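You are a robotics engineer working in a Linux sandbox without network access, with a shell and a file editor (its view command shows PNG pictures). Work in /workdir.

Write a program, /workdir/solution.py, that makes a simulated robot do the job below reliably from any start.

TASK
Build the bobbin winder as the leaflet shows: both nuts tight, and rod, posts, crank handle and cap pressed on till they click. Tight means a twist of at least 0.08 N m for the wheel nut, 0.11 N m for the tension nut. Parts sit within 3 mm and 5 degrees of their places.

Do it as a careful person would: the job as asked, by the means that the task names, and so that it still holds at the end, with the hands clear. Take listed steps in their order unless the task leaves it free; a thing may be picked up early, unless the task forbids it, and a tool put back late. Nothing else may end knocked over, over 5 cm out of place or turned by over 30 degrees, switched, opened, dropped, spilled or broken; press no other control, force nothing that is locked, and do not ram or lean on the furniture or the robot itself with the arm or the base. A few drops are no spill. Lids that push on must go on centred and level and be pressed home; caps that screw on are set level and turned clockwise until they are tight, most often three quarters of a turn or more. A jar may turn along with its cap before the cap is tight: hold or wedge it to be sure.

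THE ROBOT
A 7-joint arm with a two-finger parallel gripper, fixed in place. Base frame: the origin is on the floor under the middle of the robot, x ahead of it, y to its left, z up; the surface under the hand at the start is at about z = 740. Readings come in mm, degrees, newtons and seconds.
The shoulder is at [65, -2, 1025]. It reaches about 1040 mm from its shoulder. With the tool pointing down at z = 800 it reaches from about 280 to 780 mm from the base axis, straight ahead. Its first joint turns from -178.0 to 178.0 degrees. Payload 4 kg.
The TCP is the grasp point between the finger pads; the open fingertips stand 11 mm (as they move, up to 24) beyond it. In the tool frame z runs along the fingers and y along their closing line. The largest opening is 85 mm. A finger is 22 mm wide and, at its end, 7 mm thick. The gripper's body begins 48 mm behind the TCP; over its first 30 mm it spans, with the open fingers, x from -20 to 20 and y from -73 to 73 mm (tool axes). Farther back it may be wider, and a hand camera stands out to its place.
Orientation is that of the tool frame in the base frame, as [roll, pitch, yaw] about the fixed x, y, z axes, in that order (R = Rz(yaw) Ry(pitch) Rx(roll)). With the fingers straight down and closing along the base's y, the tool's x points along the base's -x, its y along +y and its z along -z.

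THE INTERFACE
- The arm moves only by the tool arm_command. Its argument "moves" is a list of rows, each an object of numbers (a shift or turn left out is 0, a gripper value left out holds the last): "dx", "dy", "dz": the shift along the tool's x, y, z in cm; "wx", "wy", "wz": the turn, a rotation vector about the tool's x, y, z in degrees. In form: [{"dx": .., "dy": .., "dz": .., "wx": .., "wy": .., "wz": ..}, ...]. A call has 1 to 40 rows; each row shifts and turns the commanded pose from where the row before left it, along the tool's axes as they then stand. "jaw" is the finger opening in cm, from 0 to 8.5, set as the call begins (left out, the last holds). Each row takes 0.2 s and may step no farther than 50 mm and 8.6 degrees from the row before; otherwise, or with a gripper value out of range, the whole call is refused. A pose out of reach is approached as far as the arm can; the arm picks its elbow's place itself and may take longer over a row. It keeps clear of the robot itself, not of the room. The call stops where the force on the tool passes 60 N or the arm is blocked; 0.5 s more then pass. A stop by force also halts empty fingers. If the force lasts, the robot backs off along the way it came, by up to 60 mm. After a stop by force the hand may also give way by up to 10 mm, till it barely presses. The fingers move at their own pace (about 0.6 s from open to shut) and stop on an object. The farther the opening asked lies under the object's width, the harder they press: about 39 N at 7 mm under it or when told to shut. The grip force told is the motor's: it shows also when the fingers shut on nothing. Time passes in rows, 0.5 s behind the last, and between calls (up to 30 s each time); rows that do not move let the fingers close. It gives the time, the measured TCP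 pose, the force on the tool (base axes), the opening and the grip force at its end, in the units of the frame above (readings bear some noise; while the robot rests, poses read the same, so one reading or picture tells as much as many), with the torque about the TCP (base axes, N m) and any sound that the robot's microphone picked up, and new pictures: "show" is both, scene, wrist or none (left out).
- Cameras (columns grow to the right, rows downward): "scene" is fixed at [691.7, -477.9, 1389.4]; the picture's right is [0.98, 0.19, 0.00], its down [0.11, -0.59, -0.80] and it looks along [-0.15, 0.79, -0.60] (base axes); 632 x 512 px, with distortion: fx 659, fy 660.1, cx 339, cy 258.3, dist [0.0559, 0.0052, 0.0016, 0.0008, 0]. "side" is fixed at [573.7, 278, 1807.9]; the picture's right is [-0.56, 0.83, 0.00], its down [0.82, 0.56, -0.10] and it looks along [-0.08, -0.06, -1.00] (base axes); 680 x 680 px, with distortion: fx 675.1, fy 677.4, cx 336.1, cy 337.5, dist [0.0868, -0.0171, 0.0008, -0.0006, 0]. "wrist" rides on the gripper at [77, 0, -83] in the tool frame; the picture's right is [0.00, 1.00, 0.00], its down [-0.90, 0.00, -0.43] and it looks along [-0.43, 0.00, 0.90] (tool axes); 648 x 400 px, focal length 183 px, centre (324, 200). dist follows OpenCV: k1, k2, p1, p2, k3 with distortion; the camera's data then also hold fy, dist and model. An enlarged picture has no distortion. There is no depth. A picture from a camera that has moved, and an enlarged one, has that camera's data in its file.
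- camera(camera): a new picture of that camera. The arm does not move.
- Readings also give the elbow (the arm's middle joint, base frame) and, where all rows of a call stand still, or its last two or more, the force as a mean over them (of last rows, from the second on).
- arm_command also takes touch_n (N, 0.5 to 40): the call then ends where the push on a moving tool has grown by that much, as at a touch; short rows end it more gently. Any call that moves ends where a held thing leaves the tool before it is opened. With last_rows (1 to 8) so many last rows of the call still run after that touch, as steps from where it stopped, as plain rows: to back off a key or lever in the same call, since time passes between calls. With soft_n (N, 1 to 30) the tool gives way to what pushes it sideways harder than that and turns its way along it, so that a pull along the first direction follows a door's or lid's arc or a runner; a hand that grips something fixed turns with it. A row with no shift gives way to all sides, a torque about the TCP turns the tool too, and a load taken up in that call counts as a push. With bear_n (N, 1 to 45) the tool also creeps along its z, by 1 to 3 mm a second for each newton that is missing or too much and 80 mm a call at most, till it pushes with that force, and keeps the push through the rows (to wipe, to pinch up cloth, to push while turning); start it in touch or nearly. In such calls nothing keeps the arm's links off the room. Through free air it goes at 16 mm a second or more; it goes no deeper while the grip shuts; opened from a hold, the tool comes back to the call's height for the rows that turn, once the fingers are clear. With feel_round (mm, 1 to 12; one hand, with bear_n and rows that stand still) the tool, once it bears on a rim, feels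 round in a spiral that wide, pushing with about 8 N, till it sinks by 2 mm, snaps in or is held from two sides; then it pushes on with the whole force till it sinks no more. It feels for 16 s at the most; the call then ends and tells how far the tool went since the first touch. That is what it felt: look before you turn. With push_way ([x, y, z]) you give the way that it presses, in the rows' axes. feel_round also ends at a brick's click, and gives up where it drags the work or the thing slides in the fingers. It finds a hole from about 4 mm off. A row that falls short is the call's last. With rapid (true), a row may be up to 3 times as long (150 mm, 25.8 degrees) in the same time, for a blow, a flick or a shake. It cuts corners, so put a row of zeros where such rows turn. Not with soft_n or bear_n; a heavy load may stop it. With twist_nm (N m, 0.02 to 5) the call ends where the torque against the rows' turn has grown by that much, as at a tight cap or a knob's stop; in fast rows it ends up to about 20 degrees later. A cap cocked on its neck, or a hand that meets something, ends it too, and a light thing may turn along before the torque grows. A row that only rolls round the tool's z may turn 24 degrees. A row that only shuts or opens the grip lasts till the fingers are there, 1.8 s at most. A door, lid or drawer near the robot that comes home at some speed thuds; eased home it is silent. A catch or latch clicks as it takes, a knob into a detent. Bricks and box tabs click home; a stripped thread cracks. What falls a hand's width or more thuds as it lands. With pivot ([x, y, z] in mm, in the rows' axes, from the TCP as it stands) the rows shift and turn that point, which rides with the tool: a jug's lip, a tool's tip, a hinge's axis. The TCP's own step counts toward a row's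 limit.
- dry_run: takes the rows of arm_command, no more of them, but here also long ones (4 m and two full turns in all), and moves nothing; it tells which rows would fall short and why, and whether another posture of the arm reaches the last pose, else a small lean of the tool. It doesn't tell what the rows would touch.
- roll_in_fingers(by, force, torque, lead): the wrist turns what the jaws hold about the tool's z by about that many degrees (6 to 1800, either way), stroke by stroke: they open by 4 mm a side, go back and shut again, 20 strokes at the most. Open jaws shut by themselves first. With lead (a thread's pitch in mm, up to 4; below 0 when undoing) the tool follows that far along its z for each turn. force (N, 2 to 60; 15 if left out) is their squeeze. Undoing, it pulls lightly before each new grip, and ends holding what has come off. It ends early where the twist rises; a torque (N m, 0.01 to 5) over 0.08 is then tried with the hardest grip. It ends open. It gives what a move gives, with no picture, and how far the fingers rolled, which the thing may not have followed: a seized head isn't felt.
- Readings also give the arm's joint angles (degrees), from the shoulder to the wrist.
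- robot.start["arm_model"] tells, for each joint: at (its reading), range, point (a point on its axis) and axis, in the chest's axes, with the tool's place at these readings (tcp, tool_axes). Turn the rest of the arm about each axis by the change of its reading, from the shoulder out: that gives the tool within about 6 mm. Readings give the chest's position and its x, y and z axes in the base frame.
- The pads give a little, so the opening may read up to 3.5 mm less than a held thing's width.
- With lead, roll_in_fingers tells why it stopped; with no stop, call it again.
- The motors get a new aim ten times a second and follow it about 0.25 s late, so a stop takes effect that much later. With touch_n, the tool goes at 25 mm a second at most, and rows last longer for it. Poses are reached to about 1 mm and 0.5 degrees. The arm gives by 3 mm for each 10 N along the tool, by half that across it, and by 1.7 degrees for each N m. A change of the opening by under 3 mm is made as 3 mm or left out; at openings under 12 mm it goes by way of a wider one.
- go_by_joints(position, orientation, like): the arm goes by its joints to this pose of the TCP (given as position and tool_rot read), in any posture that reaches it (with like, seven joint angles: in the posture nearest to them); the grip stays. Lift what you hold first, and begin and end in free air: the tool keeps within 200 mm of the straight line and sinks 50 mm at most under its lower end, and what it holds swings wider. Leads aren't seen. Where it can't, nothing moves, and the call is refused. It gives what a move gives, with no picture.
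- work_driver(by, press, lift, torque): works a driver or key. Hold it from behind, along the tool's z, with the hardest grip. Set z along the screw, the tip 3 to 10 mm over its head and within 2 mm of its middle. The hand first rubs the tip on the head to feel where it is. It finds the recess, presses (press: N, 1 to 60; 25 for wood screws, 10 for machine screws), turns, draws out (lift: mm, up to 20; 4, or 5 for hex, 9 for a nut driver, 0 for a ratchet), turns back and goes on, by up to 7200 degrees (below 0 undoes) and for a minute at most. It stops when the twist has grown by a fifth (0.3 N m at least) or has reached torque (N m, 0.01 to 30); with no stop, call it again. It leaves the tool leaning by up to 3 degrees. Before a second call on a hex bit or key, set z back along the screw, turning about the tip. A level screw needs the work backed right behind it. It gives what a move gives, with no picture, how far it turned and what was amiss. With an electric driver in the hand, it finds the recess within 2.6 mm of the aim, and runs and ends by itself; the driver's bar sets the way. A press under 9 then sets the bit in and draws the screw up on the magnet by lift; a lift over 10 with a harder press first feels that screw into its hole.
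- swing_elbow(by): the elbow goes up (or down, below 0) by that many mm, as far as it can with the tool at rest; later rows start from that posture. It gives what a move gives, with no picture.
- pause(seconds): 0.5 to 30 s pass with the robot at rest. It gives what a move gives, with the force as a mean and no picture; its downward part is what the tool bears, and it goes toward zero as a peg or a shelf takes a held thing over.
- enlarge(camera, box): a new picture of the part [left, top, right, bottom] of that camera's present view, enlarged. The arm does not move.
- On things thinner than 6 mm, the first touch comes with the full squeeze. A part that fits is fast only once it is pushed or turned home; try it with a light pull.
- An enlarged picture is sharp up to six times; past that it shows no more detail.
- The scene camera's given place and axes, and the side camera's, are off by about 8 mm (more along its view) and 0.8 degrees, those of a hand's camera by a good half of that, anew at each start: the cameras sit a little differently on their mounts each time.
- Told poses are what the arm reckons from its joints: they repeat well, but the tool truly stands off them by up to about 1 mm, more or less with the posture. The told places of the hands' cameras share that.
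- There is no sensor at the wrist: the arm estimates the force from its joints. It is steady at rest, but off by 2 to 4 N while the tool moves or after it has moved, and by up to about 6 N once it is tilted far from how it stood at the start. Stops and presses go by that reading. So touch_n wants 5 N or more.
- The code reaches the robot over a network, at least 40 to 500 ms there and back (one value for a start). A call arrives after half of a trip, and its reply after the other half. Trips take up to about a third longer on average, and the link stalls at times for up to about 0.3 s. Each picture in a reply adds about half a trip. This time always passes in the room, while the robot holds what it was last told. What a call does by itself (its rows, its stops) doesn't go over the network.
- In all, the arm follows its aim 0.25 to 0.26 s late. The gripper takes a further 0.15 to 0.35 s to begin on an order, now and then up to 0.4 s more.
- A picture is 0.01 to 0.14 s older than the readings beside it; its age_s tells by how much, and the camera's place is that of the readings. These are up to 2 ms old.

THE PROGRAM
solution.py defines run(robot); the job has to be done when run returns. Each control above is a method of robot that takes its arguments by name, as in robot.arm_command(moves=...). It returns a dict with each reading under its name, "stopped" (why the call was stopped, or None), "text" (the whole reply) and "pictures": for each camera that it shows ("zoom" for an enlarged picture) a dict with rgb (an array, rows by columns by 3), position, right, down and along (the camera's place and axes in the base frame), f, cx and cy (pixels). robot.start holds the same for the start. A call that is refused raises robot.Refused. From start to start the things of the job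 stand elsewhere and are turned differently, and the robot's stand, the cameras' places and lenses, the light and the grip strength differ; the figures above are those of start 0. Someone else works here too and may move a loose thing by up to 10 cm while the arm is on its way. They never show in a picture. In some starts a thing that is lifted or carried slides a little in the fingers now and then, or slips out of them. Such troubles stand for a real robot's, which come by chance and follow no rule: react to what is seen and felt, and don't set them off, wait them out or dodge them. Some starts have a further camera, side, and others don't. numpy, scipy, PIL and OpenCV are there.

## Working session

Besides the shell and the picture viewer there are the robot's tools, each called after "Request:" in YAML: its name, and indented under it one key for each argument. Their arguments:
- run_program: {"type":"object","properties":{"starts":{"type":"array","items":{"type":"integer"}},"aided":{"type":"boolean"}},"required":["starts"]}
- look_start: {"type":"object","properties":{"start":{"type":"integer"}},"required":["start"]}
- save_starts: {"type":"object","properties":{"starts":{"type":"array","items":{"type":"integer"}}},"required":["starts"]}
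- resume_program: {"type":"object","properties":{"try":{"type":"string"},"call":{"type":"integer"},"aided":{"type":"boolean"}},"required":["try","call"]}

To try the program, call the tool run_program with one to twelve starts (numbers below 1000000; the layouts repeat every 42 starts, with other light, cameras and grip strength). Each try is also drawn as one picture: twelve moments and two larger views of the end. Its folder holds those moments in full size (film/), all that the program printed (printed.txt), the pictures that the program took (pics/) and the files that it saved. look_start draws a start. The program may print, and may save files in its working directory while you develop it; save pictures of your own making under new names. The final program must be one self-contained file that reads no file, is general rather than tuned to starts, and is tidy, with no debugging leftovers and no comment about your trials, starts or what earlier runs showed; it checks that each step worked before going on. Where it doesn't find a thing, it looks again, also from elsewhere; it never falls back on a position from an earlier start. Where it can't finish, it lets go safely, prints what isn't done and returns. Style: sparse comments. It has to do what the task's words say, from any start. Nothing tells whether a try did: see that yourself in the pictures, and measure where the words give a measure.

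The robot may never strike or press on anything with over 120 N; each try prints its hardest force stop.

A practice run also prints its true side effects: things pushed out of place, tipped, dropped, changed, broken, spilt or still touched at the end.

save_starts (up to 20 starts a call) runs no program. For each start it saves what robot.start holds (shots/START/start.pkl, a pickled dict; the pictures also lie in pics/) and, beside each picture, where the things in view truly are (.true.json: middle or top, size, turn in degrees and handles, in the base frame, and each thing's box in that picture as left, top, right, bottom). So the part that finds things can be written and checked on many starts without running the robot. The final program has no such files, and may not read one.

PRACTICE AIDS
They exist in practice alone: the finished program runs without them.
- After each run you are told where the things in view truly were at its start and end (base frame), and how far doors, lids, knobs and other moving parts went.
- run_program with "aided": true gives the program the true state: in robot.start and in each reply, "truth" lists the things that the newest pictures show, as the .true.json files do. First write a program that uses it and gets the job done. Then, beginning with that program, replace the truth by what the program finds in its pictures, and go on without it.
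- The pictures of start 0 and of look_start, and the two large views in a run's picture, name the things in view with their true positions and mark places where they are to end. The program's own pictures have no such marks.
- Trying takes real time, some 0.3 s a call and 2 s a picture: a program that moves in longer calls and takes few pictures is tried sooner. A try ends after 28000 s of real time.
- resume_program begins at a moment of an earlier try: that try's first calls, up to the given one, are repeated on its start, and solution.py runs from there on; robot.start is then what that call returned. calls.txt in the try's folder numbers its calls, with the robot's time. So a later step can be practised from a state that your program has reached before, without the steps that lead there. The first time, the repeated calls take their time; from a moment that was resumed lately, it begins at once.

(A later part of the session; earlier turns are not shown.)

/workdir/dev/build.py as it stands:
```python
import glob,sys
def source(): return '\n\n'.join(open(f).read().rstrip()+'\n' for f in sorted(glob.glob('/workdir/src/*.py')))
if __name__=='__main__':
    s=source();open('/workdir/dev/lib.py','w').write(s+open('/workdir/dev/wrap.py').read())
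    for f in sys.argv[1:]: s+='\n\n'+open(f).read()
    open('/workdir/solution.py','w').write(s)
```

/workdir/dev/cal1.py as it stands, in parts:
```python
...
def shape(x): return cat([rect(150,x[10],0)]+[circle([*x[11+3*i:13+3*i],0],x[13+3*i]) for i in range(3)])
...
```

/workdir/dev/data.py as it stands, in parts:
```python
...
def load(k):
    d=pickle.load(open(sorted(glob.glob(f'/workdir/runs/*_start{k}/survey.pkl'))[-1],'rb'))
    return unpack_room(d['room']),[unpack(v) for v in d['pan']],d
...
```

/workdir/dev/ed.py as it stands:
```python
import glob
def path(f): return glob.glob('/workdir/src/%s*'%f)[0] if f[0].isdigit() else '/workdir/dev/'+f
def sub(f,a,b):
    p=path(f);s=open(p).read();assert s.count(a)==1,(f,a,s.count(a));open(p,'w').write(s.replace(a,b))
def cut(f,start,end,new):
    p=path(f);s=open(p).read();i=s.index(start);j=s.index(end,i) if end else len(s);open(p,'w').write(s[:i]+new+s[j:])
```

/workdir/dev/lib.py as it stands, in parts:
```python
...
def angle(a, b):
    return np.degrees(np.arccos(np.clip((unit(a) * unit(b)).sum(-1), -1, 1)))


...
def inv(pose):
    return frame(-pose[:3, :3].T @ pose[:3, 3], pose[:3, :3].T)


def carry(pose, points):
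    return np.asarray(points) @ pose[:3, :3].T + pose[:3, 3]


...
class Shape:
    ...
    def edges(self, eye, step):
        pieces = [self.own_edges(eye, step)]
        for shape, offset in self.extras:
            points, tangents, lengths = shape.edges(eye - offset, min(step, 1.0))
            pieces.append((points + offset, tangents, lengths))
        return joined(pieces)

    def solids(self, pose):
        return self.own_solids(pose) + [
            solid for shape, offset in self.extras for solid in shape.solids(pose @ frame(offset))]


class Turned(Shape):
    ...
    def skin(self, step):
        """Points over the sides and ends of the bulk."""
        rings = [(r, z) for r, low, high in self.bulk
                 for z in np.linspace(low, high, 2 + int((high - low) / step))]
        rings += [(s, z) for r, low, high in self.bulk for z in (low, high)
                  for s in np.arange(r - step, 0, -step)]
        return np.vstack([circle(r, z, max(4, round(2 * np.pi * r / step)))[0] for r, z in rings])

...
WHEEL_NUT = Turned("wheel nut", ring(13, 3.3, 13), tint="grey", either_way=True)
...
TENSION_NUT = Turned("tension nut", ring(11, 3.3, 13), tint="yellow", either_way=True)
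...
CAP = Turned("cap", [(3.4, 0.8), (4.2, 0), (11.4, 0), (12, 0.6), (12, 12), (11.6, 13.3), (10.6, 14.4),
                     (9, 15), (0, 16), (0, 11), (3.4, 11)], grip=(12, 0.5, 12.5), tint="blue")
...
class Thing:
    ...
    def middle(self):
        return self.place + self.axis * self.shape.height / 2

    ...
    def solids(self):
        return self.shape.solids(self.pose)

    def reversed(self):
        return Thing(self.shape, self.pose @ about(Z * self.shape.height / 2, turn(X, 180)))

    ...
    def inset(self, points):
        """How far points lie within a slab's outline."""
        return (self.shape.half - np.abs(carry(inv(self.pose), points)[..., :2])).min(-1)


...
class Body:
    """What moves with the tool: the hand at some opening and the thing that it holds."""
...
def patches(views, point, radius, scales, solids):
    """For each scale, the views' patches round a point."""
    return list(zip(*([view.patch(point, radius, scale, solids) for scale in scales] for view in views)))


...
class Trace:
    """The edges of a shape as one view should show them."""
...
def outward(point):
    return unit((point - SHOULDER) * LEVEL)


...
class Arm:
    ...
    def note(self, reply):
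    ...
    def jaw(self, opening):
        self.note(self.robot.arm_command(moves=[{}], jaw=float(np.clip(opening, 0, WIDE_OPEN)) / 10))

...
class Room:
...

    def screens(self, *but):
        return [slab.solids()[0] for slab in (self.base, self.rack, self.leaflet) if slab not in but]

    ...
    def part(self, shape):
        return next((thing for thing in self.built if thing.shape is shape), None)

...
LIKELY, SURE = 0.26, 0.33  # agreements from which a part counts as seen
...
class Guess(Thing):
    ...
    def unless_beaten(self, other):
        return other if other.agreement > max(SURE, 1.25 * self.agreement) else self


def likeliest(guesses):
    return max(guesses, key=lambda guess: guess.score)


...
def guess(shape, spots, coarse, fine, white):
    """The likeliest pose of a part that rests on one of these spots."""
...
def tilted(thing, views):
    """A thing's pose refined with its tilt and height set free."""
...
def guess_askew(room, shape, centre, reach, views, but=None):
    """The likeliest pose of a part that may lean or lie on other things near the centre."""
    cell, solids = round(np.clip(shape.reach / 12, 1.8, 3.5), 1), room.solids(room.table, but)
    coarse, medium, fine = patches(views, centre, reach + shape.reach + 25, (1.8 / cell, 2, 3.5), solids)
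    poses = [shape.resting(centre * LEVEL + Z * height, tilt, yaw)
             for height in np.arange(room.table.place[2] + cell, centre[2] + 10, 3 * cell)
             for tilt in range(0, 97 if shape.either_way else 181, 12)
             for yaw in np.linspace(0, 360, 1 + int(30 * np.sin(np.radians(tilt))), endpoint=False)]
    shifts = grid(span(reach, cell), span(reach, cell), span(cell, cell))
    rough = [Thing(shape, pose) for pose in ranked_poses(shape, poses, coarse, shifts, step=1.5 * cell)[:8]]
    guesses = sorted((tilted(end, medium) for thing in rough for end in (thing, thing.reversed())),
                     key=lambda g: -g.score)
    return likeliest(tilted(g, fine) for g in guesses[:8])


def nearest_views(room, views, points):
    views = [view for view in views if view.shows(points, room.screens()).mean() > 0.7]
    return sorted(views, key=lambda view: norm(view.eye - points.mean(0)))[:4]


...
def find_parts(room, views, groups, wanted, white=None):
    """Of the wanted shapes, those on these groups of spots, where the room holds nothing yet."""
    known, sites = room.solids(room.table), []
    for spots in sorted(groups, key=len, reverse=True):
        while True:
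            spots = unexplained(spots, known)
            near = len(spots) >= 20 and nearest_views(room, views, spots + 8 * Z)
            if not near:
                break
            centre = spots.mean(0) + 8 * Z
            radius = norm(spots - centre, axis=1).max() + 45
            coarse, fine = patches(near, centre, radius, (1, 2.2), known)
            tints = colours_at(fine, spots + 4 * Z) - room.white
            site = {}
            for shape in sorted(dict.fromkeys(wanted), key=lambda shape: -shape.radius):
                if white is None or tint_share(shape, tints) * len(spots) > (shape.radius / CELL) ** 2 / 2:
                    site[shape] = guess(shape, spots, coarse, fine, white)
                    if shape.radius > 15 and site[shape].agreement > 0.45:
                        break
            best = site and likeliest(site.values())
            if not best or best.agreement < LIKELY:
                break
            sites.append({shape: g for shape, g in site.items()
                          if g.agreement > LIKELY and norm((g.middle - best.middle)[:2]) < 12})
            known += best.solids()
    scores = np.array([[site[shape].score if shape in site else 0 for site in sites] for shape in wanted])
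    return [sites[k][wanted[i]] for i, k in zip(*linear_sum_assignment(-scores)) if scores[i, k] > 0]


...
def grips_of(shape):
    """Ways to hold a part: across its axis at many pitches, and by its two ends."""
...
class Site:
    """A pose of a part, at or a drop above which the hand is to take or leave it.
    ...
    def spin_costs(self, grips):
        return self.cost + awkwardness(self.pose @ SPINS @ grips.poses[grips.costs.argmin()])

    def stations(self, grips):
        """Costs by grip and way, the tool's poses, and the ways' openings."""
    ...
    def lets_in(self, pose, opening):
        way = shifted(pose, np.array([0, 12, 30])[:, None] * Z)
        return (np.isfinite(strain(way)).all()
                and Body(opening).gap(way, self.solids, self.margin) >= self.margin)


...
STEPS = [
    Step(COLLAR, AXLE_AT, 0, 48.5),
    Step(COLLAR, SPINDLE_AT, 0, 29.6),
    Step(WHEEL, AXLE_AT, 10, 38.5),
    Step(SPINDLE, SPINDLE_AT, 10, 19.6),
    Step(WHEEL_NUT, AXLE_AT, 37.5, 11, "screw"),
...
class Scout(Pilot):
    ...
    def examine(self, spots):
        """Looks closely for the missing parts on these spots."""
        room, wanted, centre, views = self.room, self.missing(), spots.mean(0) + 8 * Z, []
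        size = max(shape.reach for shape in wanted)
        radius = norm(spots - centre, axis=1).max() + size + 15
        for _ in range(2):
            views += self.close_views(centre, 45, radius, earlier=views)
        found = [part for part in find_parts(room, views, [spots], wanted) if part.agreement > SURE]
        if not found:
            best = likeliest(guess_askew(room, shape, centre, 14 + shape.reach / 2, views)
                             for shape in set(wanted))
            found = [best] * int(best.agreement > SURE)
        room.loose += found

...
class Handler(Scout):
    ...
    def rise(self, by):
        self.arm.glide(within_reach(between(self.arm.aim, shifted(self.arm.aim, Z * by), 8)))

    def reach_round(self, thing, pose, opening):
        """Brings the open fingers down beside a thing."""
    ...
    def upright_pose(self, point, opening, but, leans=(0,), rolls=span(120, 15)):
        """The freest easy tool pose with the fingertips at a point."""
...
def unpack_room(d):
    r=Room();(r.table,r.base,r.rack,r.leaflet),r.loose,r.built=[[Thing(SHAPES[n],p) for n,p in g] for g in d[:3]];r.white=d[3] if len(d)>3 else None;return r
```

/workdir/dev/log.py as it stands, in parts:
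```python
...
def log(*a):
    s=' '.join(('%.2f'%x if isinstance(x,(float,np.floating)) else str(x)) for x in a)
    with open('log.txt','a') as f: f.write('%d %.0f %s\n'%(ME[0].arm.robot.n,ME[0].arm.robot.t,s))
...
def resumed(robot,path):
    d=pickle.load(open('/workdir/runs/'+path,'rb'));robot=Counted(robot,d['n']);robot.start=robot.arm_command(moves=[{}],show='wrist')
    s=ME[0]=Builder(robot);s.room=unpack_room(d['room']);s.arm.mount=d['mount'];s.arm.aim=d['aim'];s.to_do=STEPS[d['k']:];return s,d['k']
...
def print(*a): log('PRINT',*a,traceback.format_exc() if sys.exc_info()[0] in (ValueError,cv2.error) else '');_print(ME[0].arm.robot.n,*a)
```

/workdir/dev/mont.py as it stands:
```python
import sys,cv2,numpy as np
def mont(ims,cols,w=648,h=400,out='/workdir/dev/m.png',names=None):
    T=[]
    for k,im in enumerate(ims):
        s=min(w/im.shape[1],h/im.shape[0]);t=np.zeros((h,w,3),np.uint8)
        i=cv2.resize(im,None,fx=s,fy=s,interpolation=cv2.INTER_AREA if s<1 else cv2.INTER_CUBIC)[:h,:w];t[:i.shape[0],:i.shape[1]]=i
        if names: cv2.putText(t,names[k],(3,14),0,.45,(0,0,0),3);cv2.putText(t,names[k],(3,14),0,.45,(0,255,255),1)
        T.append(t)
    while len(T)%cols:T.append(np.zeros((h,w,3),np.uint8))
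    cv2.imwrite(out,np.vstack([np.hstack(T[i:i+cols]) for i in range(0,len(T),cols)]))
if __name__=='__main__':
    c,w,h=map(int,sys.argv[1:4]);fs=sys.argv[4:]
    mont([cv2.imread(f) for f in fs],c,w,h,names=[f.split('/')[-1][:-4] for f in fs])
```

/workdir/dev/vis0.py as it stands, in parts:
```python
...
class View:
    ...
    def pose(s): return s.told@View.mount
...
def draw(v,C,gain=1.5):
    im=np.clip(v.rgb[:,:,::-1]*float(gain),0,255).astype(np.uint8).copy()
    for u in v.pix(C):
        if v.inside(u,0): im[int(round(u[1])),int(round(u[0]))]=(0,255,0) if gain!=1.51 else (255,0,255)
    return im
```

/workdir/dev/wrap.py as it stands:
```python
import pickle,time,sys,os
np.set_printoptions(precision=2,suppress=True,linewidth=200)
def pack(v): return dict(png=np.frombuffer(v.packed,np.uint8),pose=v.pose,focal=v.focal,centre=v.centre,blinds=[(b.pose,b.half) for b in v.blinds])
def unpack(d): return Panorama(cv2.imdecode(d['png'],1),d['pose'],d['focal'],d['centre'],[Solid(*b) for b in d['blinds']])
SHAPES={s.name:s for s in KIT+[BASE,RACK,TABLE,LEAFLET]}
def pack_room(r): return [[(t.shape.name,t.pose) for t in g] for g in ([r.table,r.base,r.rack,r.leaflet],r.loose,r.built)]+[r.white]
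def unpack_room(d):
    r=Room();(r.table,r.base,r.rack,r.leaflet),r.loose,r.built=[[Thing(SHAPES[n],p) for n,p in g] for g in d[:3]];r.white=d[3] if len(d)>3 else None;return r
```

```bash
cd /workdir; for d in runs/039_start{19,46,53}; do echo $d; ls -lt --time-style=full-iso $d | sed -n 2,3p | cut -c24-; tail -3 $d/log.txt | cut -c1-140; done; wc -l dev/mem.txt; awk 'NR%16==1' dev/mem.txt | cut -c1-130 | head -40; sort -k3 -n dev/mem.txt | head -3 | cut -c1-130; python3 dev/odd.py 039
```

```text
runs/039_start19
t   20480 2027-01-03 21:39:56.652358817 +0000 pics
t   10644 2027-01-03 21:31:14.991614869 +0000 log.txt
605 1022   held [0.   0.03 0.02] -0.0deg s25 a0.43
606 1027   lower (4, 8) [ 0.14 -0.46 -0.15] F [-0.9  0.2  0.2]
608 1033   lower (1.2, 7) [ 0.14 -0.36  0.95] F [ 0.3 -2.8  0. ]
runs/039_start46
t   20480 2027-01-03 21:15:14.003579746 +0000 pics
t    5432 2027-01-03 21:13:58.471576985 +0000 log.txt
482 774   lower (3, 9) [ 0.12 -0.29  0.91] F [ 1.3 -0.1  0. ]
486 778   held [ 0.31  0.21 -0.01] -0.1deg s27 a0.35
487 779   took 16.00 16.00 33.70
runs/039_start53
t   20480 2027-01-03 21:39:51.687633754 +0000 pics
t    9563 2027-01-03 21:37:21.195628254 +0000 log.txt
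534 1172   lower (3, 9) [0.14 0.18 0.35] F [ 0.8  0.  -0.8]
537 1175   held [-0.37  0.1   0.  ] 0.1deg s46 a0.43
538 1198   took 14.00 14.00 39.70
== 039_start13
154 <0 brass collar> lower (1.2, 12) [ 0.54 -0.72 0.86] F [-0.5 0.2 2.4]
== 039_start14
540 <10 white post> inspect white post [ 344. -309. 746.] moved [ 4.25 -3.37 -0.04] tilt 90 a 0.51
605 11 red post tries 11.8 2.2
734 <14 large spool> held [-0. -0.45 0.1 ] 0.1deg s82 a0.39 | [-0. 0.49 1.95] -0.1deg s68 a0.35 | [-2.16 -0.07 3.58] 0.7deg s160 a0.60 SLID
766 <15 cap> held [-0. 0.19 -1.56] -0.0deg s41 a0.49
== 039_start15
183 <1 brass collar> stop arm_command stopped in row 4: the held thing left the tool [] [-0.8 -0.6 -0.8]
183 <1 brass collar> PRINT Setback: stopped in row 4: the held thing left the tool; the commanded pose is now the measured one.
539 <6 tension disc> held [-0. -0.07 -0.25] 0.0deg s-10 a0.04 | [ 0.04 0.02 -3.32] -0.5deg s35 a0.46 SLID
632 <9 tension nut> held [0. 0.15 0.2 ] -0.0deg s-20 a-0.06 | [-0.01 0.06 3.97] -0.0deg s21 a0.34 | [1.78 0.01 2.05] -0.2deg s35 a0.47 SLID
702 10 white post tries 12.6 13.2 12.2 13.1 12.9 12.5 2.3
== 039_start19
183 <1 brass collar> inspect brass collar [177. 326. 757.] moved [-15.88 -19.94 11.93] tilt 77 a 0.14
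183 <1 brass collar> PRINT Setback: the brass collar is not where it was.
511 5 crank handle tries 14.1 14.1 14.1 14.1 14.0 14.2 13.9 14.2 13.6 14.0 14.0 14.1 13.8 13.9 0.9
== 039_start42
358 <5 crank handle> held [ 0. -0.03 0.6 ] -0.0deg s8 a0.23 | [ 0. -0.03 0.6 ] -0.0deg s8 a0.23 | [-1.62 0.08 1.94] -0.0deg s15 a0.29 | [-0.72 -0.05 1.
486 <8 tension spring> held [-0. -0.22 0.28] -0.0deg s6 a0.20 | [-0. -0.06 -2.5 ] -0.1deg s21 a0.37 SLID
626 <11 red post> held [-1.27 0.24 -0. ] 0.3deg s30 a0.43
637 11 red post tries 11.6 1.8
737 13 spool seat tries 78.4 1.0
801 <15 cap> inspect cap [185. 411. 748.] moved [-10.06 -0.09 -15.57] tilt 75 a 0.44
801 <15 cap> PRINT Setback: there is no way to take the cap.
== 039_start43
153 <0 brass collar> lower (1.2, 12) [ 0.52 -0.33 2.4 ] F [-1.5 0.8 2.2]
716 <13 spool seat> held [0. 0.09 1.59] 0.0deg s8 a0.20 | [-0.02 0.2 6.95] -0.1deg s41 a0.35 | [ 3.14 -0.03 -0.62] -0.1deg s30 a0.30 | [0.71 0.08 2.77
720 13 spool seat tries 78.3 78.1 78.9 78.6 78.9 0.9
785 <14 large spool> held [ 0.02 -0.01 1.24] -0.1deg s45 a0.32 | [-0.05 -0.03 8.25] 0.5deg s131 a0.55 SLID
819 15 cap tries 12.3 12.9 12.8 12.8 12.7 4.0
== 039_start44
214 <2 drive wheel> held [-1.75 -0.16 -0.05] -0.2deg s133 a0.42
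841 <15 cap> held [0. 0.22 0.02] 0.0deg s14 a0.32 | [-0. 0.18 -0.02] -0.0deg s14 a0.32 | [-5.9 -0.04 9.64] 0.0deg s16 a0.35 | [-1.51 -0.1 3.46]
810 15 cap tries 12.2 11.4 12.5 12.4 12.6 11.5 11.7 11.4 12.0 11.5 11.5 5.1 4.4
== 039_start45
== 039_start46
344 <5 crank handle> PRINT Setback: the fingers shut to 0.0 mm in place of the crank handle.
== 039_start47
743 <14 large spool> lower (1.2, 12) [ 1.07 -0.54 1.3 ] F [-3.6 0.3 2.5]
== 039_start53
== 039_start56
291 4 wheel nut tries 7.5 7.8 2.7wc: dev/mem.txt: No such file or directory
awk: fatal: cannot open file `dev/mem.txt' for reading: No such file or directory
sort: cannot read: dev/mem.txt: No such file or directory
```

```bash
cd /workdir && f(){ awk "/STEP $2 /{p=1} /STEP $(($2+1)) /{p=0} p" runs/$1/log.txt | grep -v "stop\|(4, 8)\|bytouch.*False" | sed 's/  */ /g' | cut -c1-${3:-140}; }; f 039_start19 5 | grep -v "held.*a0.[3-9].$" ; echo; f 039_start44 15 190; echo; f 039_start42 15 | head -8; ls runs/039_start44/d08[0-9]*_held.jpg runs/039_start42/d08*see.jpg | tr '\n' ' '
```

```text
446 743 STEP 5 crank handle cpu 90.48
452 752 check drive wheel 0.24 [-0.43 0.29 0.24] a 0.60 yaw -15.63
456 762 lower (3, 9) [0.02 0.64 0.22] F [-0.9 0.9 -0.5]
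466 781 check drive wheel 0.29 [0.05 0.35 0.29] a 0.58 yaw -1.77
474 826 inspect crank handle [700. 247. 748.] moved [-0.22 -0.03 -0.16] tilt 90 a 0.62
474 826 plan 4.87 tilts 8 0 w 16 27.00 27.00 drop 0 0 held [-11.31 0. 20.05] q [18. 69. 0. 40. -8. 73. 15.] [ 15. 50. 0. 83. 0. 46. -90.]
478 840 lower (3, 9) [-0.38 -0.28 0.09] F [-1.1 -0.9 -0.1]
482 845 took 15.50 15.50 28.80
488 855 lower (1.5, 6) [ 0.47 -0.62 0.88] F [-0.1 -0.2 3. ]
496 865 inspect crank handle [592. 133. 748.] moved [-1.97 -0.89 -0.11] tilt 90 a 0.54
496 865 plan 3.55 tilts 37 53 w 16 27.00 27.00 drop 0 0 held [ 8.84 0. 31.41] q [ -6. 59. -0. 76. -39. 65. 133.] [ -3. 59. -0. 82. -53. 72. 
499 874 lower (3, 9) [ 0.17 0.42 -0.77] F [ 0.9 -1.4 -1.9]
503 878 took 15.80 15.80 28.90
506 885 glance 0.39
511 893 lower (1.2, 7) [ 0.43 0.22 14.1 ] F [ 0.2 -1.7 -0.2]
518 902 lower (1.2, 7) [ 0.03 -0.42 14.05] F [-1. 0.7 2.2]
525 911 lower (1.2, 7) [ 0.45 0.1 14.14] F [ 1.7 -1.9 1.2]
532 920 lower (1.2, 7) [ 0.58 -0.73 14.09] F [0.5 0.2 2.3]
539 929 lower (1.2, 7) [ 0.7 -0.19 13.98] F [0.9 0.5 2.3]
546 938 lower (1.2, 7) [ 0.58 -0.46 14.21] F [-0.9 -1.1 0.1]
553 948 lower (1.2, 7) [ 0.49 -0.06 13.92] F [ 0.4 -0.4 -0.3]
560 957 lower (1.2, 7) [ 0.69 -0.58 14.15] F [-0.1 0.2 1. ]
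567 966 lower (1.2, 7) [ 0.43 -0.08 13.58] F [ 0.3 -2. 1. ]
574 975 lower (1.2, 7) [ 0.91 -0.26 14.03] F [-1.1 -1.7 0.8]
581 985 lower (1.2, 7) [ 0.63 0.06 14.03] F [1.3 0. 0.9]
588 996 lower (1.2, 7) [ 0.59 -0.07 14.09] F [-0.5 -1.1 2.5]
595 1005 lower (1.2, 7) [ 0.54 0.25 13.83] F [-2. -0.6 2. ]
602 1019 lower (1.2, 7) [ 0.72 0.11 13.87] F [-1.1 1.2 1.2]
608 1033 lower (1.2, 7) [ 0.14 -0.36 0.95] F [ 0.3 -2.8 0. ]

767 1642 STEP 15 cap cpu 239.41
775 1655 inspect cap [385. 615. 747.] moved [ 0.37 1.02 -0.91] tilt 180 a 0.59
775 1655 plan 6.45 tilts 53 37 w 24 35.00 35.00 drop 0 0 held [ 1.58 -0. 16.99] q [ 84. 79. 0. 40. 53. 80. -119.] [ -7. 57. -0. 82. -39. 62. -43.]
778 1666 lower (3, 9) [ 0.14 -0.07 -0.08] F [-0.4 0.2 0.5]
781 1669 held [0.07 0.06 0.01] 0.0deg s81 a0.48
782 1671 took 24.00 24.00 35.80
787 1684 held [-0. 0.01 0.08] 0.0deg s81 a0.51
788 1687 lower (1.5, 6) [-0.08 -0.6 1.01] F [-1.6 -0.8 2.9]
796 1699 inspect cap [569. 125. 751.] moved [ 2.48 -1.17 -0.12] tilt 90 a 0.54
796 1699 plan 3.54 tilts 37 53 w 24 35.00 35.00 drop 0 0 held [ 9.6 0. 25.42] q [ 35. 58. 0. 81. 39. 63. -137.] [ -6. 66. -0. 53. -51. 83. -59.]
798 1706 lower (3, 9) [-0.15 0.11 -0.74] F [1.4 0.8 0.2]
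801 1709 held [-0.46 0.3 0. ] -0.0deg s23 a0.46
802 1711 took 23.20 23.20 35.70
805 1716 glance 0.53
806 1716 held [0. 0.08 0.11] 0.0deg s17 a0.37
810 1725 lower (1.2, 7) [ 0.8 -0.43 12.22] F [0.5 0. 0.5]
813 1728 held [-0. 0.14 -0.19] -0.1deg s18 a0.40
817 1735 lower (1.2, 7) [ 0.04 -0.6 11.42] F [-0.2 0.5 0. ]
820 1738 held [-0. 0.16 0.03] -0.0deg s17 a0.39
824 1745 lower (1.2, 7) [ 0.27 -0.03 12.5 ] F [-0.7 -0.7 0.9]
827 1748 held [-0. 0.06 0. ] -0.0deg s17 a0.40
831 1756 lower (1.2, 7) [ 0.37 0.09 12.39] F [0.6 0. 0.8]
834 1758 held [-0. 0.27 0.05] -0.0deg s17 a0.36
838 1766 lower (1.2, 7) [ 0.09 0.14 12.56] F [0.5 0.4 1.1]
841 1768 held [0. 0.22 0.02] 0.0deg s14 a0.32 | [-0. 0.18 -0.02] -0.0deg s14 a0.32 | [-5.9 -0.04 9.64] 0.0deg s16 a0.35 | [-1.51 -0.1 3.46] 8.3deg s29 a0.39 SLID
845 1776 lower (1.2, 7) [ 0.37 -0.53 11.51] F [-0.1 -0.6 0.4]
848 1778 held [ 0.01 -0.09 -0.05] 0.1deg s33 a0.42
852 1786 lower (1.2, 7) [-0.41 -0.25 11.65] F [-0.2 -0.5 1.3]
855 1789 held [0. 0.04 0.01] 0.0deg s33 a0.42
859 1796 lower (1.2, 7) [ 0.48 -0.03 11.36] F [-0.3 0.3 1.3]
862 1799 held [ 0. -0.07 -0.02] 0.0deg s32 a0.41
866 1806 lower (1.2, 7) [ 0.37 -0.94 11.98] F [ 0.4 -0.7 0.8]
869 1809 held [ 0.01 -0.02 -0.03] 0.0deg s34 a0.43
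873 1816 lower (1.2, 7) [ 0.47 -0.37 11.5 ] F [ 0.2 -0.3 0.3]
876 1819 held [-0. 0.11 0.03] -0.0deg s32 a0.41
880 1827 lower (1.2, 7) [ 0.08 -0.97 11.48] F [0. 0.5 1.1]
883 1829 held [ 0.01 -0.17 -0. ] 0.0deg s32 a0.42
888 1840 lower (1.2, 7) [-0.65 -0.04 5.09] F [-0.8 0.8 0.3]
891 1842 held [-0.01 0.04 -0.09] -0.1deg s34 a0.43
895 1851 lower (1.2, 7) [0.05 1.31 4.42] F [-0.7 3.6 7. ]
904 1865 check cap 2.01 [-0.45 -0.03 2.01] a 0.61
906 1872 lower (1.5, 6) [0.56 0.65 4.26] F [-0.5 -0.7 6. ]
921 1890 check cap 1.00 [-0.29 -0.32 1. ] a 0.60

787 1755 STEP 15 cap cpu 238.46
801 1783 inspect cap [185. 411. 748.] moved [-10.06 -0.09 -15.57] tilt 75 a 0.44
801 1783 PRINT Setback: there is no way to take the cap. 
928 1933 survey missing [] [] cpu 279.24
928 1933 STEP 15 cap cpu 279.24
935 1957 inspect cap [277. 452. 764.] moved [ 0.39 -0.19 -0.32] tilt 0 a 0.69
935 1957 plan 0.49 tilts 0 0 w 24 35.00 35.00 drop 0 0 held [ 0. 0. 24.54] q [ 64. 44. 0. 94. -0. 41. -49.] [ 43. 41. 0. 82. -0. 57. -73.]
937 1962 lower (3, 9) [ 0.37 0.17 -0.02] F [-0.7 0.5 1.3]
runs/039_start42/d0801_see.jpg runs/039_start44/d0801_held.jpg runs/039_start44/d0806_held.jpg runs/039_start44/d0813_held.jpg runs/039_start44/d0820_held.jpg runs/039_start44/d0827_held.jpg runs/039_start44/d0834_held.jpg runs/039_start44/d0841_held.jpg runs/039_start44/d0848_held.jpg runs/039_start44/d0855_held.jpg runs/039_start44/d0862_held.jpg runs/039_start44/d0869_held.jpg runs/039_start44/d0876_held.jpg runs/039_start44/d0883_held.jpg runs/039_start44/d0891_held.jpg 
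```

```bash
cd /workdir && ls runs/039_start19/d0{49,50,51,60}*.jpg runs/039_start43/d08[01]*held.jpg runs/039_start15/d0{69,70}*held.jpg | tr '\n' ' '; grep held runs/039_start19/log.txt | tail -17 | cut -c1-60 | sed 's/  */ /g'; python3 dev/mont.py 4 380 380 runs/039_start44/d08{01,06,41,91}_held.jpg $(ls runs/039_start19/d0{50,60}*held.jpg | head -3) $(ls runs/039_start43/d081*held.jpg | tail -1)
```

```text
runs/039_start15/d0691_held.jpg runs/039_start15/d0698_held.jpg runs/039_start15/d0705_held.jpg runs/039_start19/d0496_see.jpg runs/039_start19/d0502_held.jpg runs/039_start19/d0507_held.jpg runs/039_start19/d0514_held.jpg runs/039_start19/d0605_held.jpg runs/039_start43/d0809_held.jpg runs/039_start43/d0815_held.jpg 496 865 plan 3.55 tilts 37 53 w 16 27.00 27.00 drop 0 0 he
502 877 held [-0.02 -0.07 -0. ] -0.0deg s20 a0.37
507 885 held [ 0. -0. -0.24] -0.0deg s21 a0.39
514 895 held [ 0. 0.01 -0.09] -0.0deg s22 a0.40
521 904 held [ 0. -0.01 0. ] -0.0deg s21 a0.39
528 913 held [0. 0.03 0.08] -0.0deg s23 a0.40
535 922 held [0. 0.01 0.01] -0.0deg s23 a0.41
542 932 held [ 0. -0.03 -0.07] -0.0deg s23 a0.41
549 941 held [0. 0.04 0.14] -0.0deg s23 a0.40
556 950 held [ 0. -0.05 -0.2 ] 0.0deg s21 a0.39
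563 959 held [0. 0.09 0.28] -0.0deg s23 a0.41
570 969 held [ 0. -0.02 -0.11] -0.0deg s24 a0.42
577 978 held [ 0. -0.05 -0. ] -0.0deg s23 a0.42
584 987 held [ 0. -0. -0.1] 0.0deg s24 a0.43
591 998 held [ 0. -0.01 0.09] -0.0deg s23 a0.42
598 1008 held [ 0. -0.08 -0.09] -0.0deg s24 a0.42
605 1022 held [0. 0.03 0.02] -0.0deg s25 a0.43
```

View /workdir/dev/m.png

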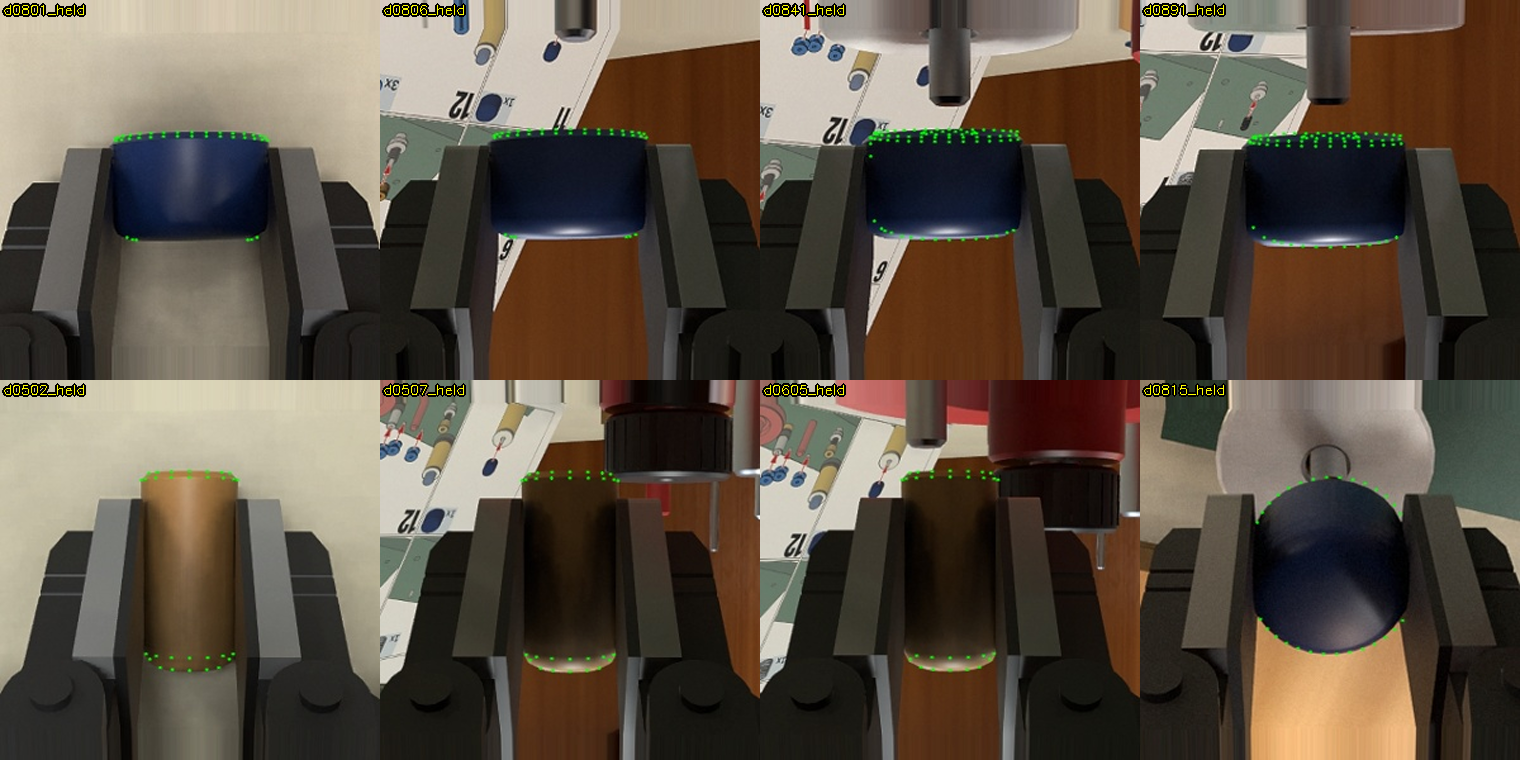

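```bash
cd /workdir && f(){ awk "/STEP $2 /{p=1} /STEP $(($2+1)) /{p=0} p" runs/$1/log.txt | grep -v "stop\|(4, 8)\|bytouch.*False" | sed 's/  */ /g' | cut -c1-${3:-140}; }; f 039_start46 5; python3 dev/mont.py 1 1200 300 runs/039_start42/d0801_see.jpg; cat > dev/pk.py <<'E'
import glob,re,collections
R=collections.defaultdict(list)
for f in sorted(glob.glob('/workdir/runs/0[3-9][0-9]*/log.txt')):
    if f.split('/')[3]<'034': continue
    n=0
    for l in open(f):
        w=l.split()
        if len(w)<3: continue
        if w[2] in('STEP','PRINT') and n: R[name,tilt>25].append(n);n=0
        if w[2]=='STEP': name=' '.join(w[4:-2])
        if w[2]=='plan': tilt=int(w[6])
        if '(1.2, 7)' in l: n+=1
for k,v in sorted(R.items()): print(k,len(v),[x for x in v if x>1])
E
python3 dev/pk.py
```

```text
313 603 STEP 5 crank handle cpu 53.67
319 611 check drive wheel 0.35 [0.49 0.66 0.35] a 0.55 yaw 14.58
323 616 lower (3, 9) [-0. 0.42 -0.13] F [1.4 0.3 1.4]
331 628 check drive wheel 0.30 [-0.13 0.22 0.3 ] a 0.56 yaw 0.94
339 638 inspect crank handle [448. 205. 748.] moved [-0.21 0.49 0.2 ] tilt 90 a 0.48
339 638 plan 3.60 tilts 0 0 w 16 27.00 27.00 drop 0 0 held [-20.38 0. 18.05] q [ 28. 41. 0. 107. 0. 32. 15.] [ 2. 47. 0. 91. 0. 42. -90.]
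341 649 lower (3, 9) [-0.06 -0.31 -0.51] F [-0.1 -0.5 0.6]
344 654 PRINT Setback: the fingers shut to 0.0 mm in place of the crank handle. 
464 722 survey missing [] [('crank handle', 90), ('white post', 90)] cpu 79.71
464 722 STEP 5 crank handle cpu 79.71
471 750 check drive wheel 0.40 [0.04 0.22 0.4 ] a 0.56 yaw 0.98
479 761 inspect crank handle [496. 169. 748.] moved [-0.43 -0.29 -0.24] tilt 90 a 0.57
479 761 plan 3.73 tilts 0 0 w 16 27.00 27.00 drop 0 0 held [-20.38 0. 18.05] q [ 22. 43. 0. 101. 0. 35. 50.] [ 3. 49. 0. 88. 0. 43. -90.]
482 774 lower (3, 9) [ 0.12 -0.29 0.91] F [ 1.3 -0.1 0. ]
486 778 held [ 0.31 0.21 -0.01] -0.1deg s27 a0.35
487 779 took 16.00 16.00 33.70
('brass collar', False) 57 [2, 2]
('brass collar', True) 1 []
('cap', False) 20 [6, 6]
('cap', True) 2 [13]
('crank handle', True) 23 [2, 2]
('drive wheel', False) 25 []
('drive wheel', True) 1 []
('large spool', False) 20 [3]
('large spool', True) 2 []
('metal bobbin', False) 64 []
('metal bobbin', True) 2 []
('red post', False) 21 [2, 3, 2, 2, 2]
('red post', True) 1 []
('spool rod', False) 22 [3]
('spool seat', True) 22 [3, 2, 2, 6]
('tension disc', False) 46 []
('tension nut', False) 21 []
('tension nut', True) 2 []
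('tension spring', False) 22 []
('tension spring', True) 1 []
('tyred spindle', False) 24 []
('tyred spindle', True) 1 []
('wheel nut', False) 23 [3]
('wheel nut', True) 2 []
('white post', True) 22 [3, 2, 7]
```

View /workdir/dev/m.png

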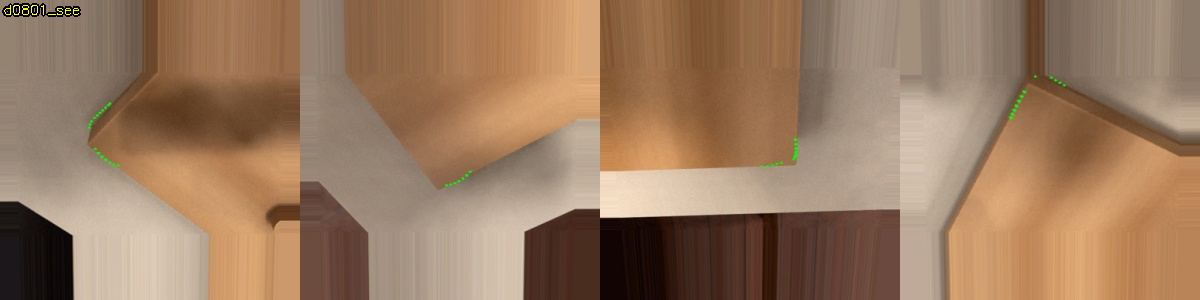

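```bash
cd /workdir/dev && cat >> t26.py <<'E'
f=patches(V,th.middle,55,(3.5,),room.solids(room.table,th))[0]
print([(round(Trace(CAP,g.pose,v).lengths.sum()),round(CAP.edges(carry(inv(g.pose),v.eye),1.0)[2].sum())) for v in f])
c=clearance(f[0].blinds,carry(g.pose,CAP.skin(6)));print([(c<t).mean().round(2) for t in(0,-.5,-1,-1.5)],clearance(f[0].blinds,g.middle[None]),room.rack.inset(g.middle))
cv2.imwrite('m.png',np.hstack([draw(CAP,g.pose,v) for v in f]))
E
python3 t26.py
```

```text
4 0.437944655440006 [184.54 410.56 748.08]
[(36, 98), (15, 95), (26, 104), (27, 75)]
[np.float64(0.47), np.float64(0.38), np.float64(0.33), np.float64(0.3)] [-7.7] 10.310988111424535
```

```bash
cd /workdir/dev && python3 - <<'E'
from ed import *
sub('62',"""        if (clearance(views[0].blinds, carry(pose, shape.skin(6))) < -1.5).mean() > 0.4:
            support = 0
""","")
sub('62',"key=lambda guess: guess.score)","key=lambda guess: guess.score, default=None)")
sub('62',"return max(guesses, key","return max(filter(None, guesses), key")
sub('62',"best = site and likeliest(site.values())","best = likeliest(site.values())")
sub('62',"return other if other.agreement >","return other if other and other.agreement >")
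cut('62',"    guesses = sorted((tilted(end, medium)","def nearest_views","""    guesses = [end for thing in rough for end in (thing, thing.reversed())]
    for some, count in ((medium, 8), (fine, 1)):
        guesses = sorted((tilted(g, some) for g in guesses), key=lambda g: -g.score)
        guesses = [g for g in guesses if not room.buries(g, but)][:count]
    return likeliest(guesses)


""")
sub('60',"    def screens(self",'''    def buries(self, thing, but):
        return (clearance(self.solids(but), carry(thing.pose, thing.shape.skin(6))) < -2).mean() > 0.2

    def screens(self''')
sub('75',"found = [best] * int(best.agreement > SURE)","found = [best] if best and best.agreement > SURE else []")
sub('t26.py',"print(len(V),g.agreement,g.middle)","print(len(V),g and (g.agreement,g.middle));sys.exit()")
E
cd ..; python3 dev/build.py; cd dev; python3 t26.py; cd ..;  f(){ awk "/STEP $2 /{p=1} /STEP $(($2+1)) /{p=0} p" runs/$1/log.txt | grep -v "(4, 8)\|bytouch.*False" | sed 's/  */ /g' | cut -c1-${3:-140}; }; f 039_start43 15; ls -la runs/039_start19 | head; ls runs/039_start19/pics | wc -l
```

```text
4 None
798 1798 STEP 15 cap cpu 187.38
804 1807 inspect cap [ 465. -389. 747.] moved [-0.02 0.82 0.1 ] tilt 0 a 0.63
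804 1807 plan 0.49 tilts 0 0 w 24 35.00 35.00 drop 0 0 held [ 0. 0. 24.54] q [-44. 52. -0. 81. -0. 47. 59.] [-49. 32. -0. 101. -0. 47. -71.]
806 1812 lower (3, 9) [ 0.41 0.5 -0.26] F [-0.7 2. -0.1]
809 1815 held [ 0.53 0. -0. ] -0.0deg s27 a0.39
810 1817 took 23.70 23.70 33.00
814 1825 glance 0.52
815 1825 held [-0. 0.28 -0.51] -0.0deg s35 a0.43
818 1830 stop arm_command stopped in row 7: touch [] [ 0.4 -0.3 2.3]
819 1832 stop arm_command stopped in row 5: touch [] [ 0.1 -1.7 1. ]
819 1832 lower (1.2, 7) [ 0.01 -0.14 12.27] F [-0.7 -1.2 -0.8]
822 1835 held [-0. 0.03 -0.03] 0.0deg s34 a0.42
825 1840 stop arm_command stopped in row 6: touch [] [-0.6 -0.5 1.6]
826 1841 stop arm_command stopped in row 5: touch [] [-0.3 -0.4 1.6]
826 1841 lower (1.2, 7) [ 0.23 -0.57 12.9 ] F [0.5 1.1 0.6]
829 1844 held [-0. 0. -0.01] 0.0deg s32 a0.39
832 1849 stop arm_command stopped in row 7: touch [] [ 0. -0.3 3. ]
833 1850 stop arm_command stopped in row 5: touch [] [0.1 0. 2.9]
833 1850 lower (1.2, 7) [ 0.74 -0.46 12.82] F [0.1 0.3 0.4]
836 1853 held [-0. 0.01 -0.02] 0.0deg s34 a0.42
839 1858 stop arm_command stopped in row 6: touch [] [ 0.4 -0.3 3.7]
840 1860 stop arm_command stopped in row 4: touch [] [ 0.9 -0.2 3.6]
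840 1860 lower (1.2, 7) [ 0.47 -0.61 12.84] F [-0.2 1.4 0.2]
843 1862 held [-0. -0. -0.01] 0.0deg s32 a0.40
846 1867 stop arm_command stopped in row 7: touch [] [ 0. -1.7 2.9]
847 1869 stop arm_command stopped in row 5: touch [] [ 0.3 -1.7 2.6]
847 1869 lower (1.2, 7) [-0.01 -0.21 12.65] F [-0.8 -0.8 -0.3]
850 1872 held [-0. 0. -0.02] 0.0deg s33 a0.41
853 1878 stop arm_command stopped in row 13: touch [] [ 1.4 -1.6 3.1]
854 1880 stop arm_command stopped in row 4: touch [] [ 1.4 -1.6 3.2]
854 1880 lower (1.2, 7) [ 0.63 -0.56 3.96] F [0.8 0.5 0.6]
863 1892 check cap 2.50 [-0.71 0.54 2.5 ] a 0.61
865 1898 stop arm_command stopped in row 19: touch [] [-0.2 -1.2 3.2]
866 1899 stop arm_command stopped in row 4: touch [] [-0.2 -1.3 3.3]
866 1899 lower (1.5, 6) [ 0.75 -0.21 5.04] F [-1.1 0.5 1.4]
871 1904 stop arm_command ['heard: snap'] [-1.2 0.4 23.2]
879 1914 check cap 0.99 [-0.37 0.64 0.99] a 0.62
total 14812
drwxr-xr-x  4 agent agent    4096 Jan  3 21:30 .
drwxr-xr-x 96 agent agent    4096 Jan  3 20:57 ..
drwxr-xr-x  2 agent agent   36864 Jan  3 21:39 .link
-rw-r--r--  1 agent agent   42614 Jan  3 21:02 d0145_see.jpg
-rw-r--r--  1 agent agent   24548 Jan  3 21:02 d0150_held.jpg
-rw-r--r--  1 agent agent   28302 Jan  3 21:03 d0156_held.jpg
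-rw-r--r--  1 agent agent   40636 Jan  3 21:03 d0169_check.jpg
-rw-r--r--  1 agent agent   58049 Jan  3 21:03 d0183_see.jpg
-rw-r--r--  1 agent agent   41184 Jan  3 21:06 d0311_see.jpg
584
```

```bash
cd /workdir && for d in runs/03[89]*; do [ -f $d/state18.pkl ] && echo $d snaps $(grep -c snap $d/log.txt) other $(grep heard $d/log.txt | grep -v snap | grep -o "heard[^']*" | tr '\n' ' ') yaw $(awk '/STEP 5 /{p=1} p' $d/log.txt | grep -o "yaw .*" | tr -d 'yaw\n'); done; grep roll runs/039_start13/log.txt | cut -c1-200
```

```text
runs/038_start48 snaps 5 other yaw -8.00
runs/038_start50 snaps 5 other yaw -74.54 -2.69
runs/038_start55 snaps 5 other yaw -7.51
runs/038_start61 snaps 5 other yaw -22.95 0.79
runs/038_start9 snaps 5 other yaw 4.40
runs/039_start13 snaps 5 other yaw -7.98
runs/039_start14 snaps 5 other yaw 15.08 1.42
runs/039_start15 snaps 5 other yaw -7.72
runs/039_start42 snaps 5 other yaw -157.04 -48.72 -1.51
runs/039_start43 snaps 5 other yaw 15.42 0.30
runs/039_start44 snaps 5 other yaw 67.92 3.44
runs/039_start45 snaps 5 other yaw 149.13 36.62 0.65
runs/039_start47 snaps 5 other yaw -7.97
runs/039_start56 snaps 5 other yaw 15.29 1.64
292 434    roll {'by': 900, 'lead': 1, 'torque': 0.2} 870.00 [555.8 280.3 832.4] -169.80 None []
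293 507    roll {'by': 900, 'lead': 1, 'torque': 0.2} 900.00 [555.7 280.7 830.4] -170.40 None []
294 556    roll {'by': 900, 'lead': 1, 'torque': 0.2} 373.00 [556.1 280.3 829.5] -36.80 the twist at the wrist rose to the torque asked for []
295 568    roll {'by': 90, 'lead': 1, 'torque': 0.3} 1.00 [555.8 280.5 829.5] -37.70 the twist at the wrist rose to the torque asked for []
502 974    roll {'by': 900, 'lead': 1, 'torque': 0.2} 890.00 [489.6 132.7 827.6] -175.00 None []
503 1045    roll {'by': 900, 'lead': 1, 'torque': 0.2} 900.00 [489.6 132.8 826.7] -175.40 None []
504 1092    roll {'by': 900, 'lead': 1, 'torque': 0.2} 373.00 [489.6 132.4 826.2] -41.70 the twist at the wrist rose to the torque asked for []
505 1104    roll {'by': 90, 'lead': 1, 'torque': 0.3} 2.00 [489.5 132.5 826.3] -49.70 the twist at the wrist rose to the torque asked for []
```

```bash
cd /workdir/dev && ls /tmp/bad*.pkl; cat > t27.py <<'E'
from data import *
B=sum((pickle.load(open('/tmp/bad%s.pkl'%k,'rb')) for k in '12'),[])
for i in (0,1,12,15):
    f,p0=B[i];d=pickle.load(open(f,'rb'));room=unpack_room(d['room']);st=STEPS[d['k']];sh=st.shape
    th=next(t for t in room.loose if t.shape is sh);th.pose=p0;S=room.solids(th);g=grips_of(sh)[-1]
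    print(sh.name,'axis vs outward',round(angle(th.axis,outward(th.middle))),'vs base',round(angle(th.axis,room.base.pose[:3,0])),'vs leaflet',round(angle(th.axis,room.leaflet.pose[:3,0])),'inset',room.base.inset(th.middle).round(1))
    for snug in (0,1):
        a=Site(th,S,0,0,snug)
        if not np.isfinite(a.spin_costs(g)).any(): print(' no spins');continue
        c,P,O=a.stations(g);ok=np.argwhere(np.isfinite(c));print(' ',snug,len(ok),sum(a.lets_in(P[k,w],O[w]) for k,w in ok))
        for k,w in ok[:2]:
            b=Body(O[w]);print('   ',[round(float(clearance(a.solids,carry(P[k,w],p)).min()-e),1) for p,e in b.pieces])
E
OMP_NUM_THREADS=1 python3 t27.py
```

```text
/tmp/bad1.pkl
/tmp/bad2.pkl
crank handle axis vs outward 23 vs base 36 vs leaflet 36 inset -177.4
  0 0 0
  1 0 0
white post axis vs outward 77 vs base 153 vs leaflet 4 inset -84.7
  0 0 0
  1 0 0
crank handle axis vs outward 35 vs base 177 vs leaflet 21 inset -9.1
  0 48 0
    [3.9, 5.5, 6.3, 8.5, -11.7, 21.4, 1.7, 33.8, 15.7, 56.1, 60.1, 99.9, 58.9, 160.6]
    [3.8, 4.8, 6.8, 9.1, -11.4, 23.1, -2.3, 39.3, 12.4, 54.2, 75.4, 98.1, 55.3, 156.0]
  1 58 0
    [1.7, 1.7, 5.9, 8.3, -8.0, 20.4, 0.7, 33.0, 15.7, 56.1, 60.1, 99.9, 58.9, 160.6]
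    [1.7, 1.8, 6.3, 8.8, -7.8, 22.1, -3.3, 38.5, 12.4, 54.2, 75.4, 98.1, 55.3, 156.0]
white post axis vs outward 173 vs base 179 vs leaflet 88 inset -7.2
  0 0 0
  1 0 0
```

```bash
cd /workdir && cat > dev/x4.py <<'E'
def run(robot):
    s,k=resumed(robot,'039_start42/state10.pkl');a=s.arm
    for sh in (WHEEL_NUT,TENSION_NUT):
        t=s.room.part(sh);w=2*sh.radius
        def yaw(): return [(x.get('turn') or x.get('yaw') or x) for x in a.robot.camera(camera='scene')['truth'] if x['name']==sh.name]
        y=yaw();s.reach_round(t,s.upright_pose(t.place+3.5*Z,w,t,rolls=[0]),w+9);a.jaw(0);out=[]
        for i in range(5):
            r=a.note(a.robot.arm_command(moves=[{'wz':1.0*(i>0)},{},{}]));out.append(r['moment'][2])
            if abs(out[-1]-out[0])>.25: break
        a.aim=a.pose;a.jaw(w+9);s.rise(100);print(sh.name,'moment per degree',out,'yaw',y,yaw())
E
python3 dev/build.py dev/wrap.py dev/log.py dev/x4.py; python3 -c "import pickle;print(pickle.load(open('runs/039_start42/state10.pkl','rb'))['n'])"
```

```text
544
```

Request:
resume_program:
  try: "039_start42"
  call: 544
  aided: true

```text
start 42: the program ran to its end; ended at 1297 s after 25 calls; force stops 0; side effects: none; picture: runs/040_start42/film.png
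truly, at the start (base frame, mm): winder base middle [506.0, 265.0, 775.0], turned -44.0 degrees; brass collar middle [433.0, 618.0, 745.0], turned -44.0 degrees; brass collar middle [261.0, 555.0, 745.0], turned -46.0 degrees; drive wheel middle [676.0, 40.0, 753.0], turned 147.0 degrees; tyred spindle middle [672.0, 332.0, 764.0], turned -86.0 degrees; tension disc middle [250.0, 371.0, 766.0], turned -45.0 degrees; tension disc middle [291.0, 330.0, 766.0], turned -45.0 degrees; tension spring middle [480.0, 605.0, 748.0], turned 88.0 degrees; spool seat middle [815.0, 108.0, 744.0], turned 121.0 degrees; large spool middle [465.0, 104.0, 769.0], turned 38.0 degrees; metal bobbin middle [552.0, 455.0, 745.0], turned -151.0 degrees; metal bobbin middle [401.0, 223.0, 745.0], turned 117.0 degrees; metal bobbin middle [501.0, 513.0, 745.0], turned -55.0 degrees; wheel nut middle [221.0, 514.0, 746.0], turned 57.0 degrees; crank handle middle [843.0, 28.0, 748.0], turned 40.0 degrees; tension nut middle [167.0, 379.0, 746.0], turned -67.0 degrees
truly, at the end (base frame, mm): winder base middle [506.0, 265.0, 775.0], turned -44.0 degrees; brass collar middle [577.0, 206.0, 767.0], turned -94.0 degrees; brass collar middle [533.0, 249.0, 767.0], turned -96.0 degrees; drive wheel middle [577.0, 206.0, 785.0], turned -47.0 degrees; tyred spindle middle [533.0, 249.0, 796.0], turned -130.0 degrees; tension disc middle [431.0, 278.0, 777.0], turned -143.0 degrees; tension disc middle [432.0, 279.0, 772.0], turned -127.0 degrees; tension spring middle [432.0, 279.0, 788.0], turned 21.0 degrees; spool seat middle [815.0, 108.0, 744.0], turned 121.0 degrees; large spool middle [465.0, 104.0, 769.0], turned 38.0 degrees; metal bobbin middle [552.0, 455.0, 745.0], turned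 -151.0 degrees; metal bobbin middle [401.0, 223.0, 745.0], turned 117.0 degrees; metal bobbin middle [501.0, 513.0, 745.0], turned -55.0 degrees; wheel nut middle [577.0, 206.0, 806.0], turned -86.0 degrees; crank handle middle [603.0, 178.0, 800.0], turned -80.0 degrees; tension nut middle [432.0, 278.0, 802.0], turned -134.0 degrees
556 wheel nut moment per degree [0.11, 0.4] yaw [-86.0] [-86.0]
569 tension nut moment per degree [0.13, 0.1, 0.08, 0.15, -0.04] yaw [-134.0] [-134.0]
```

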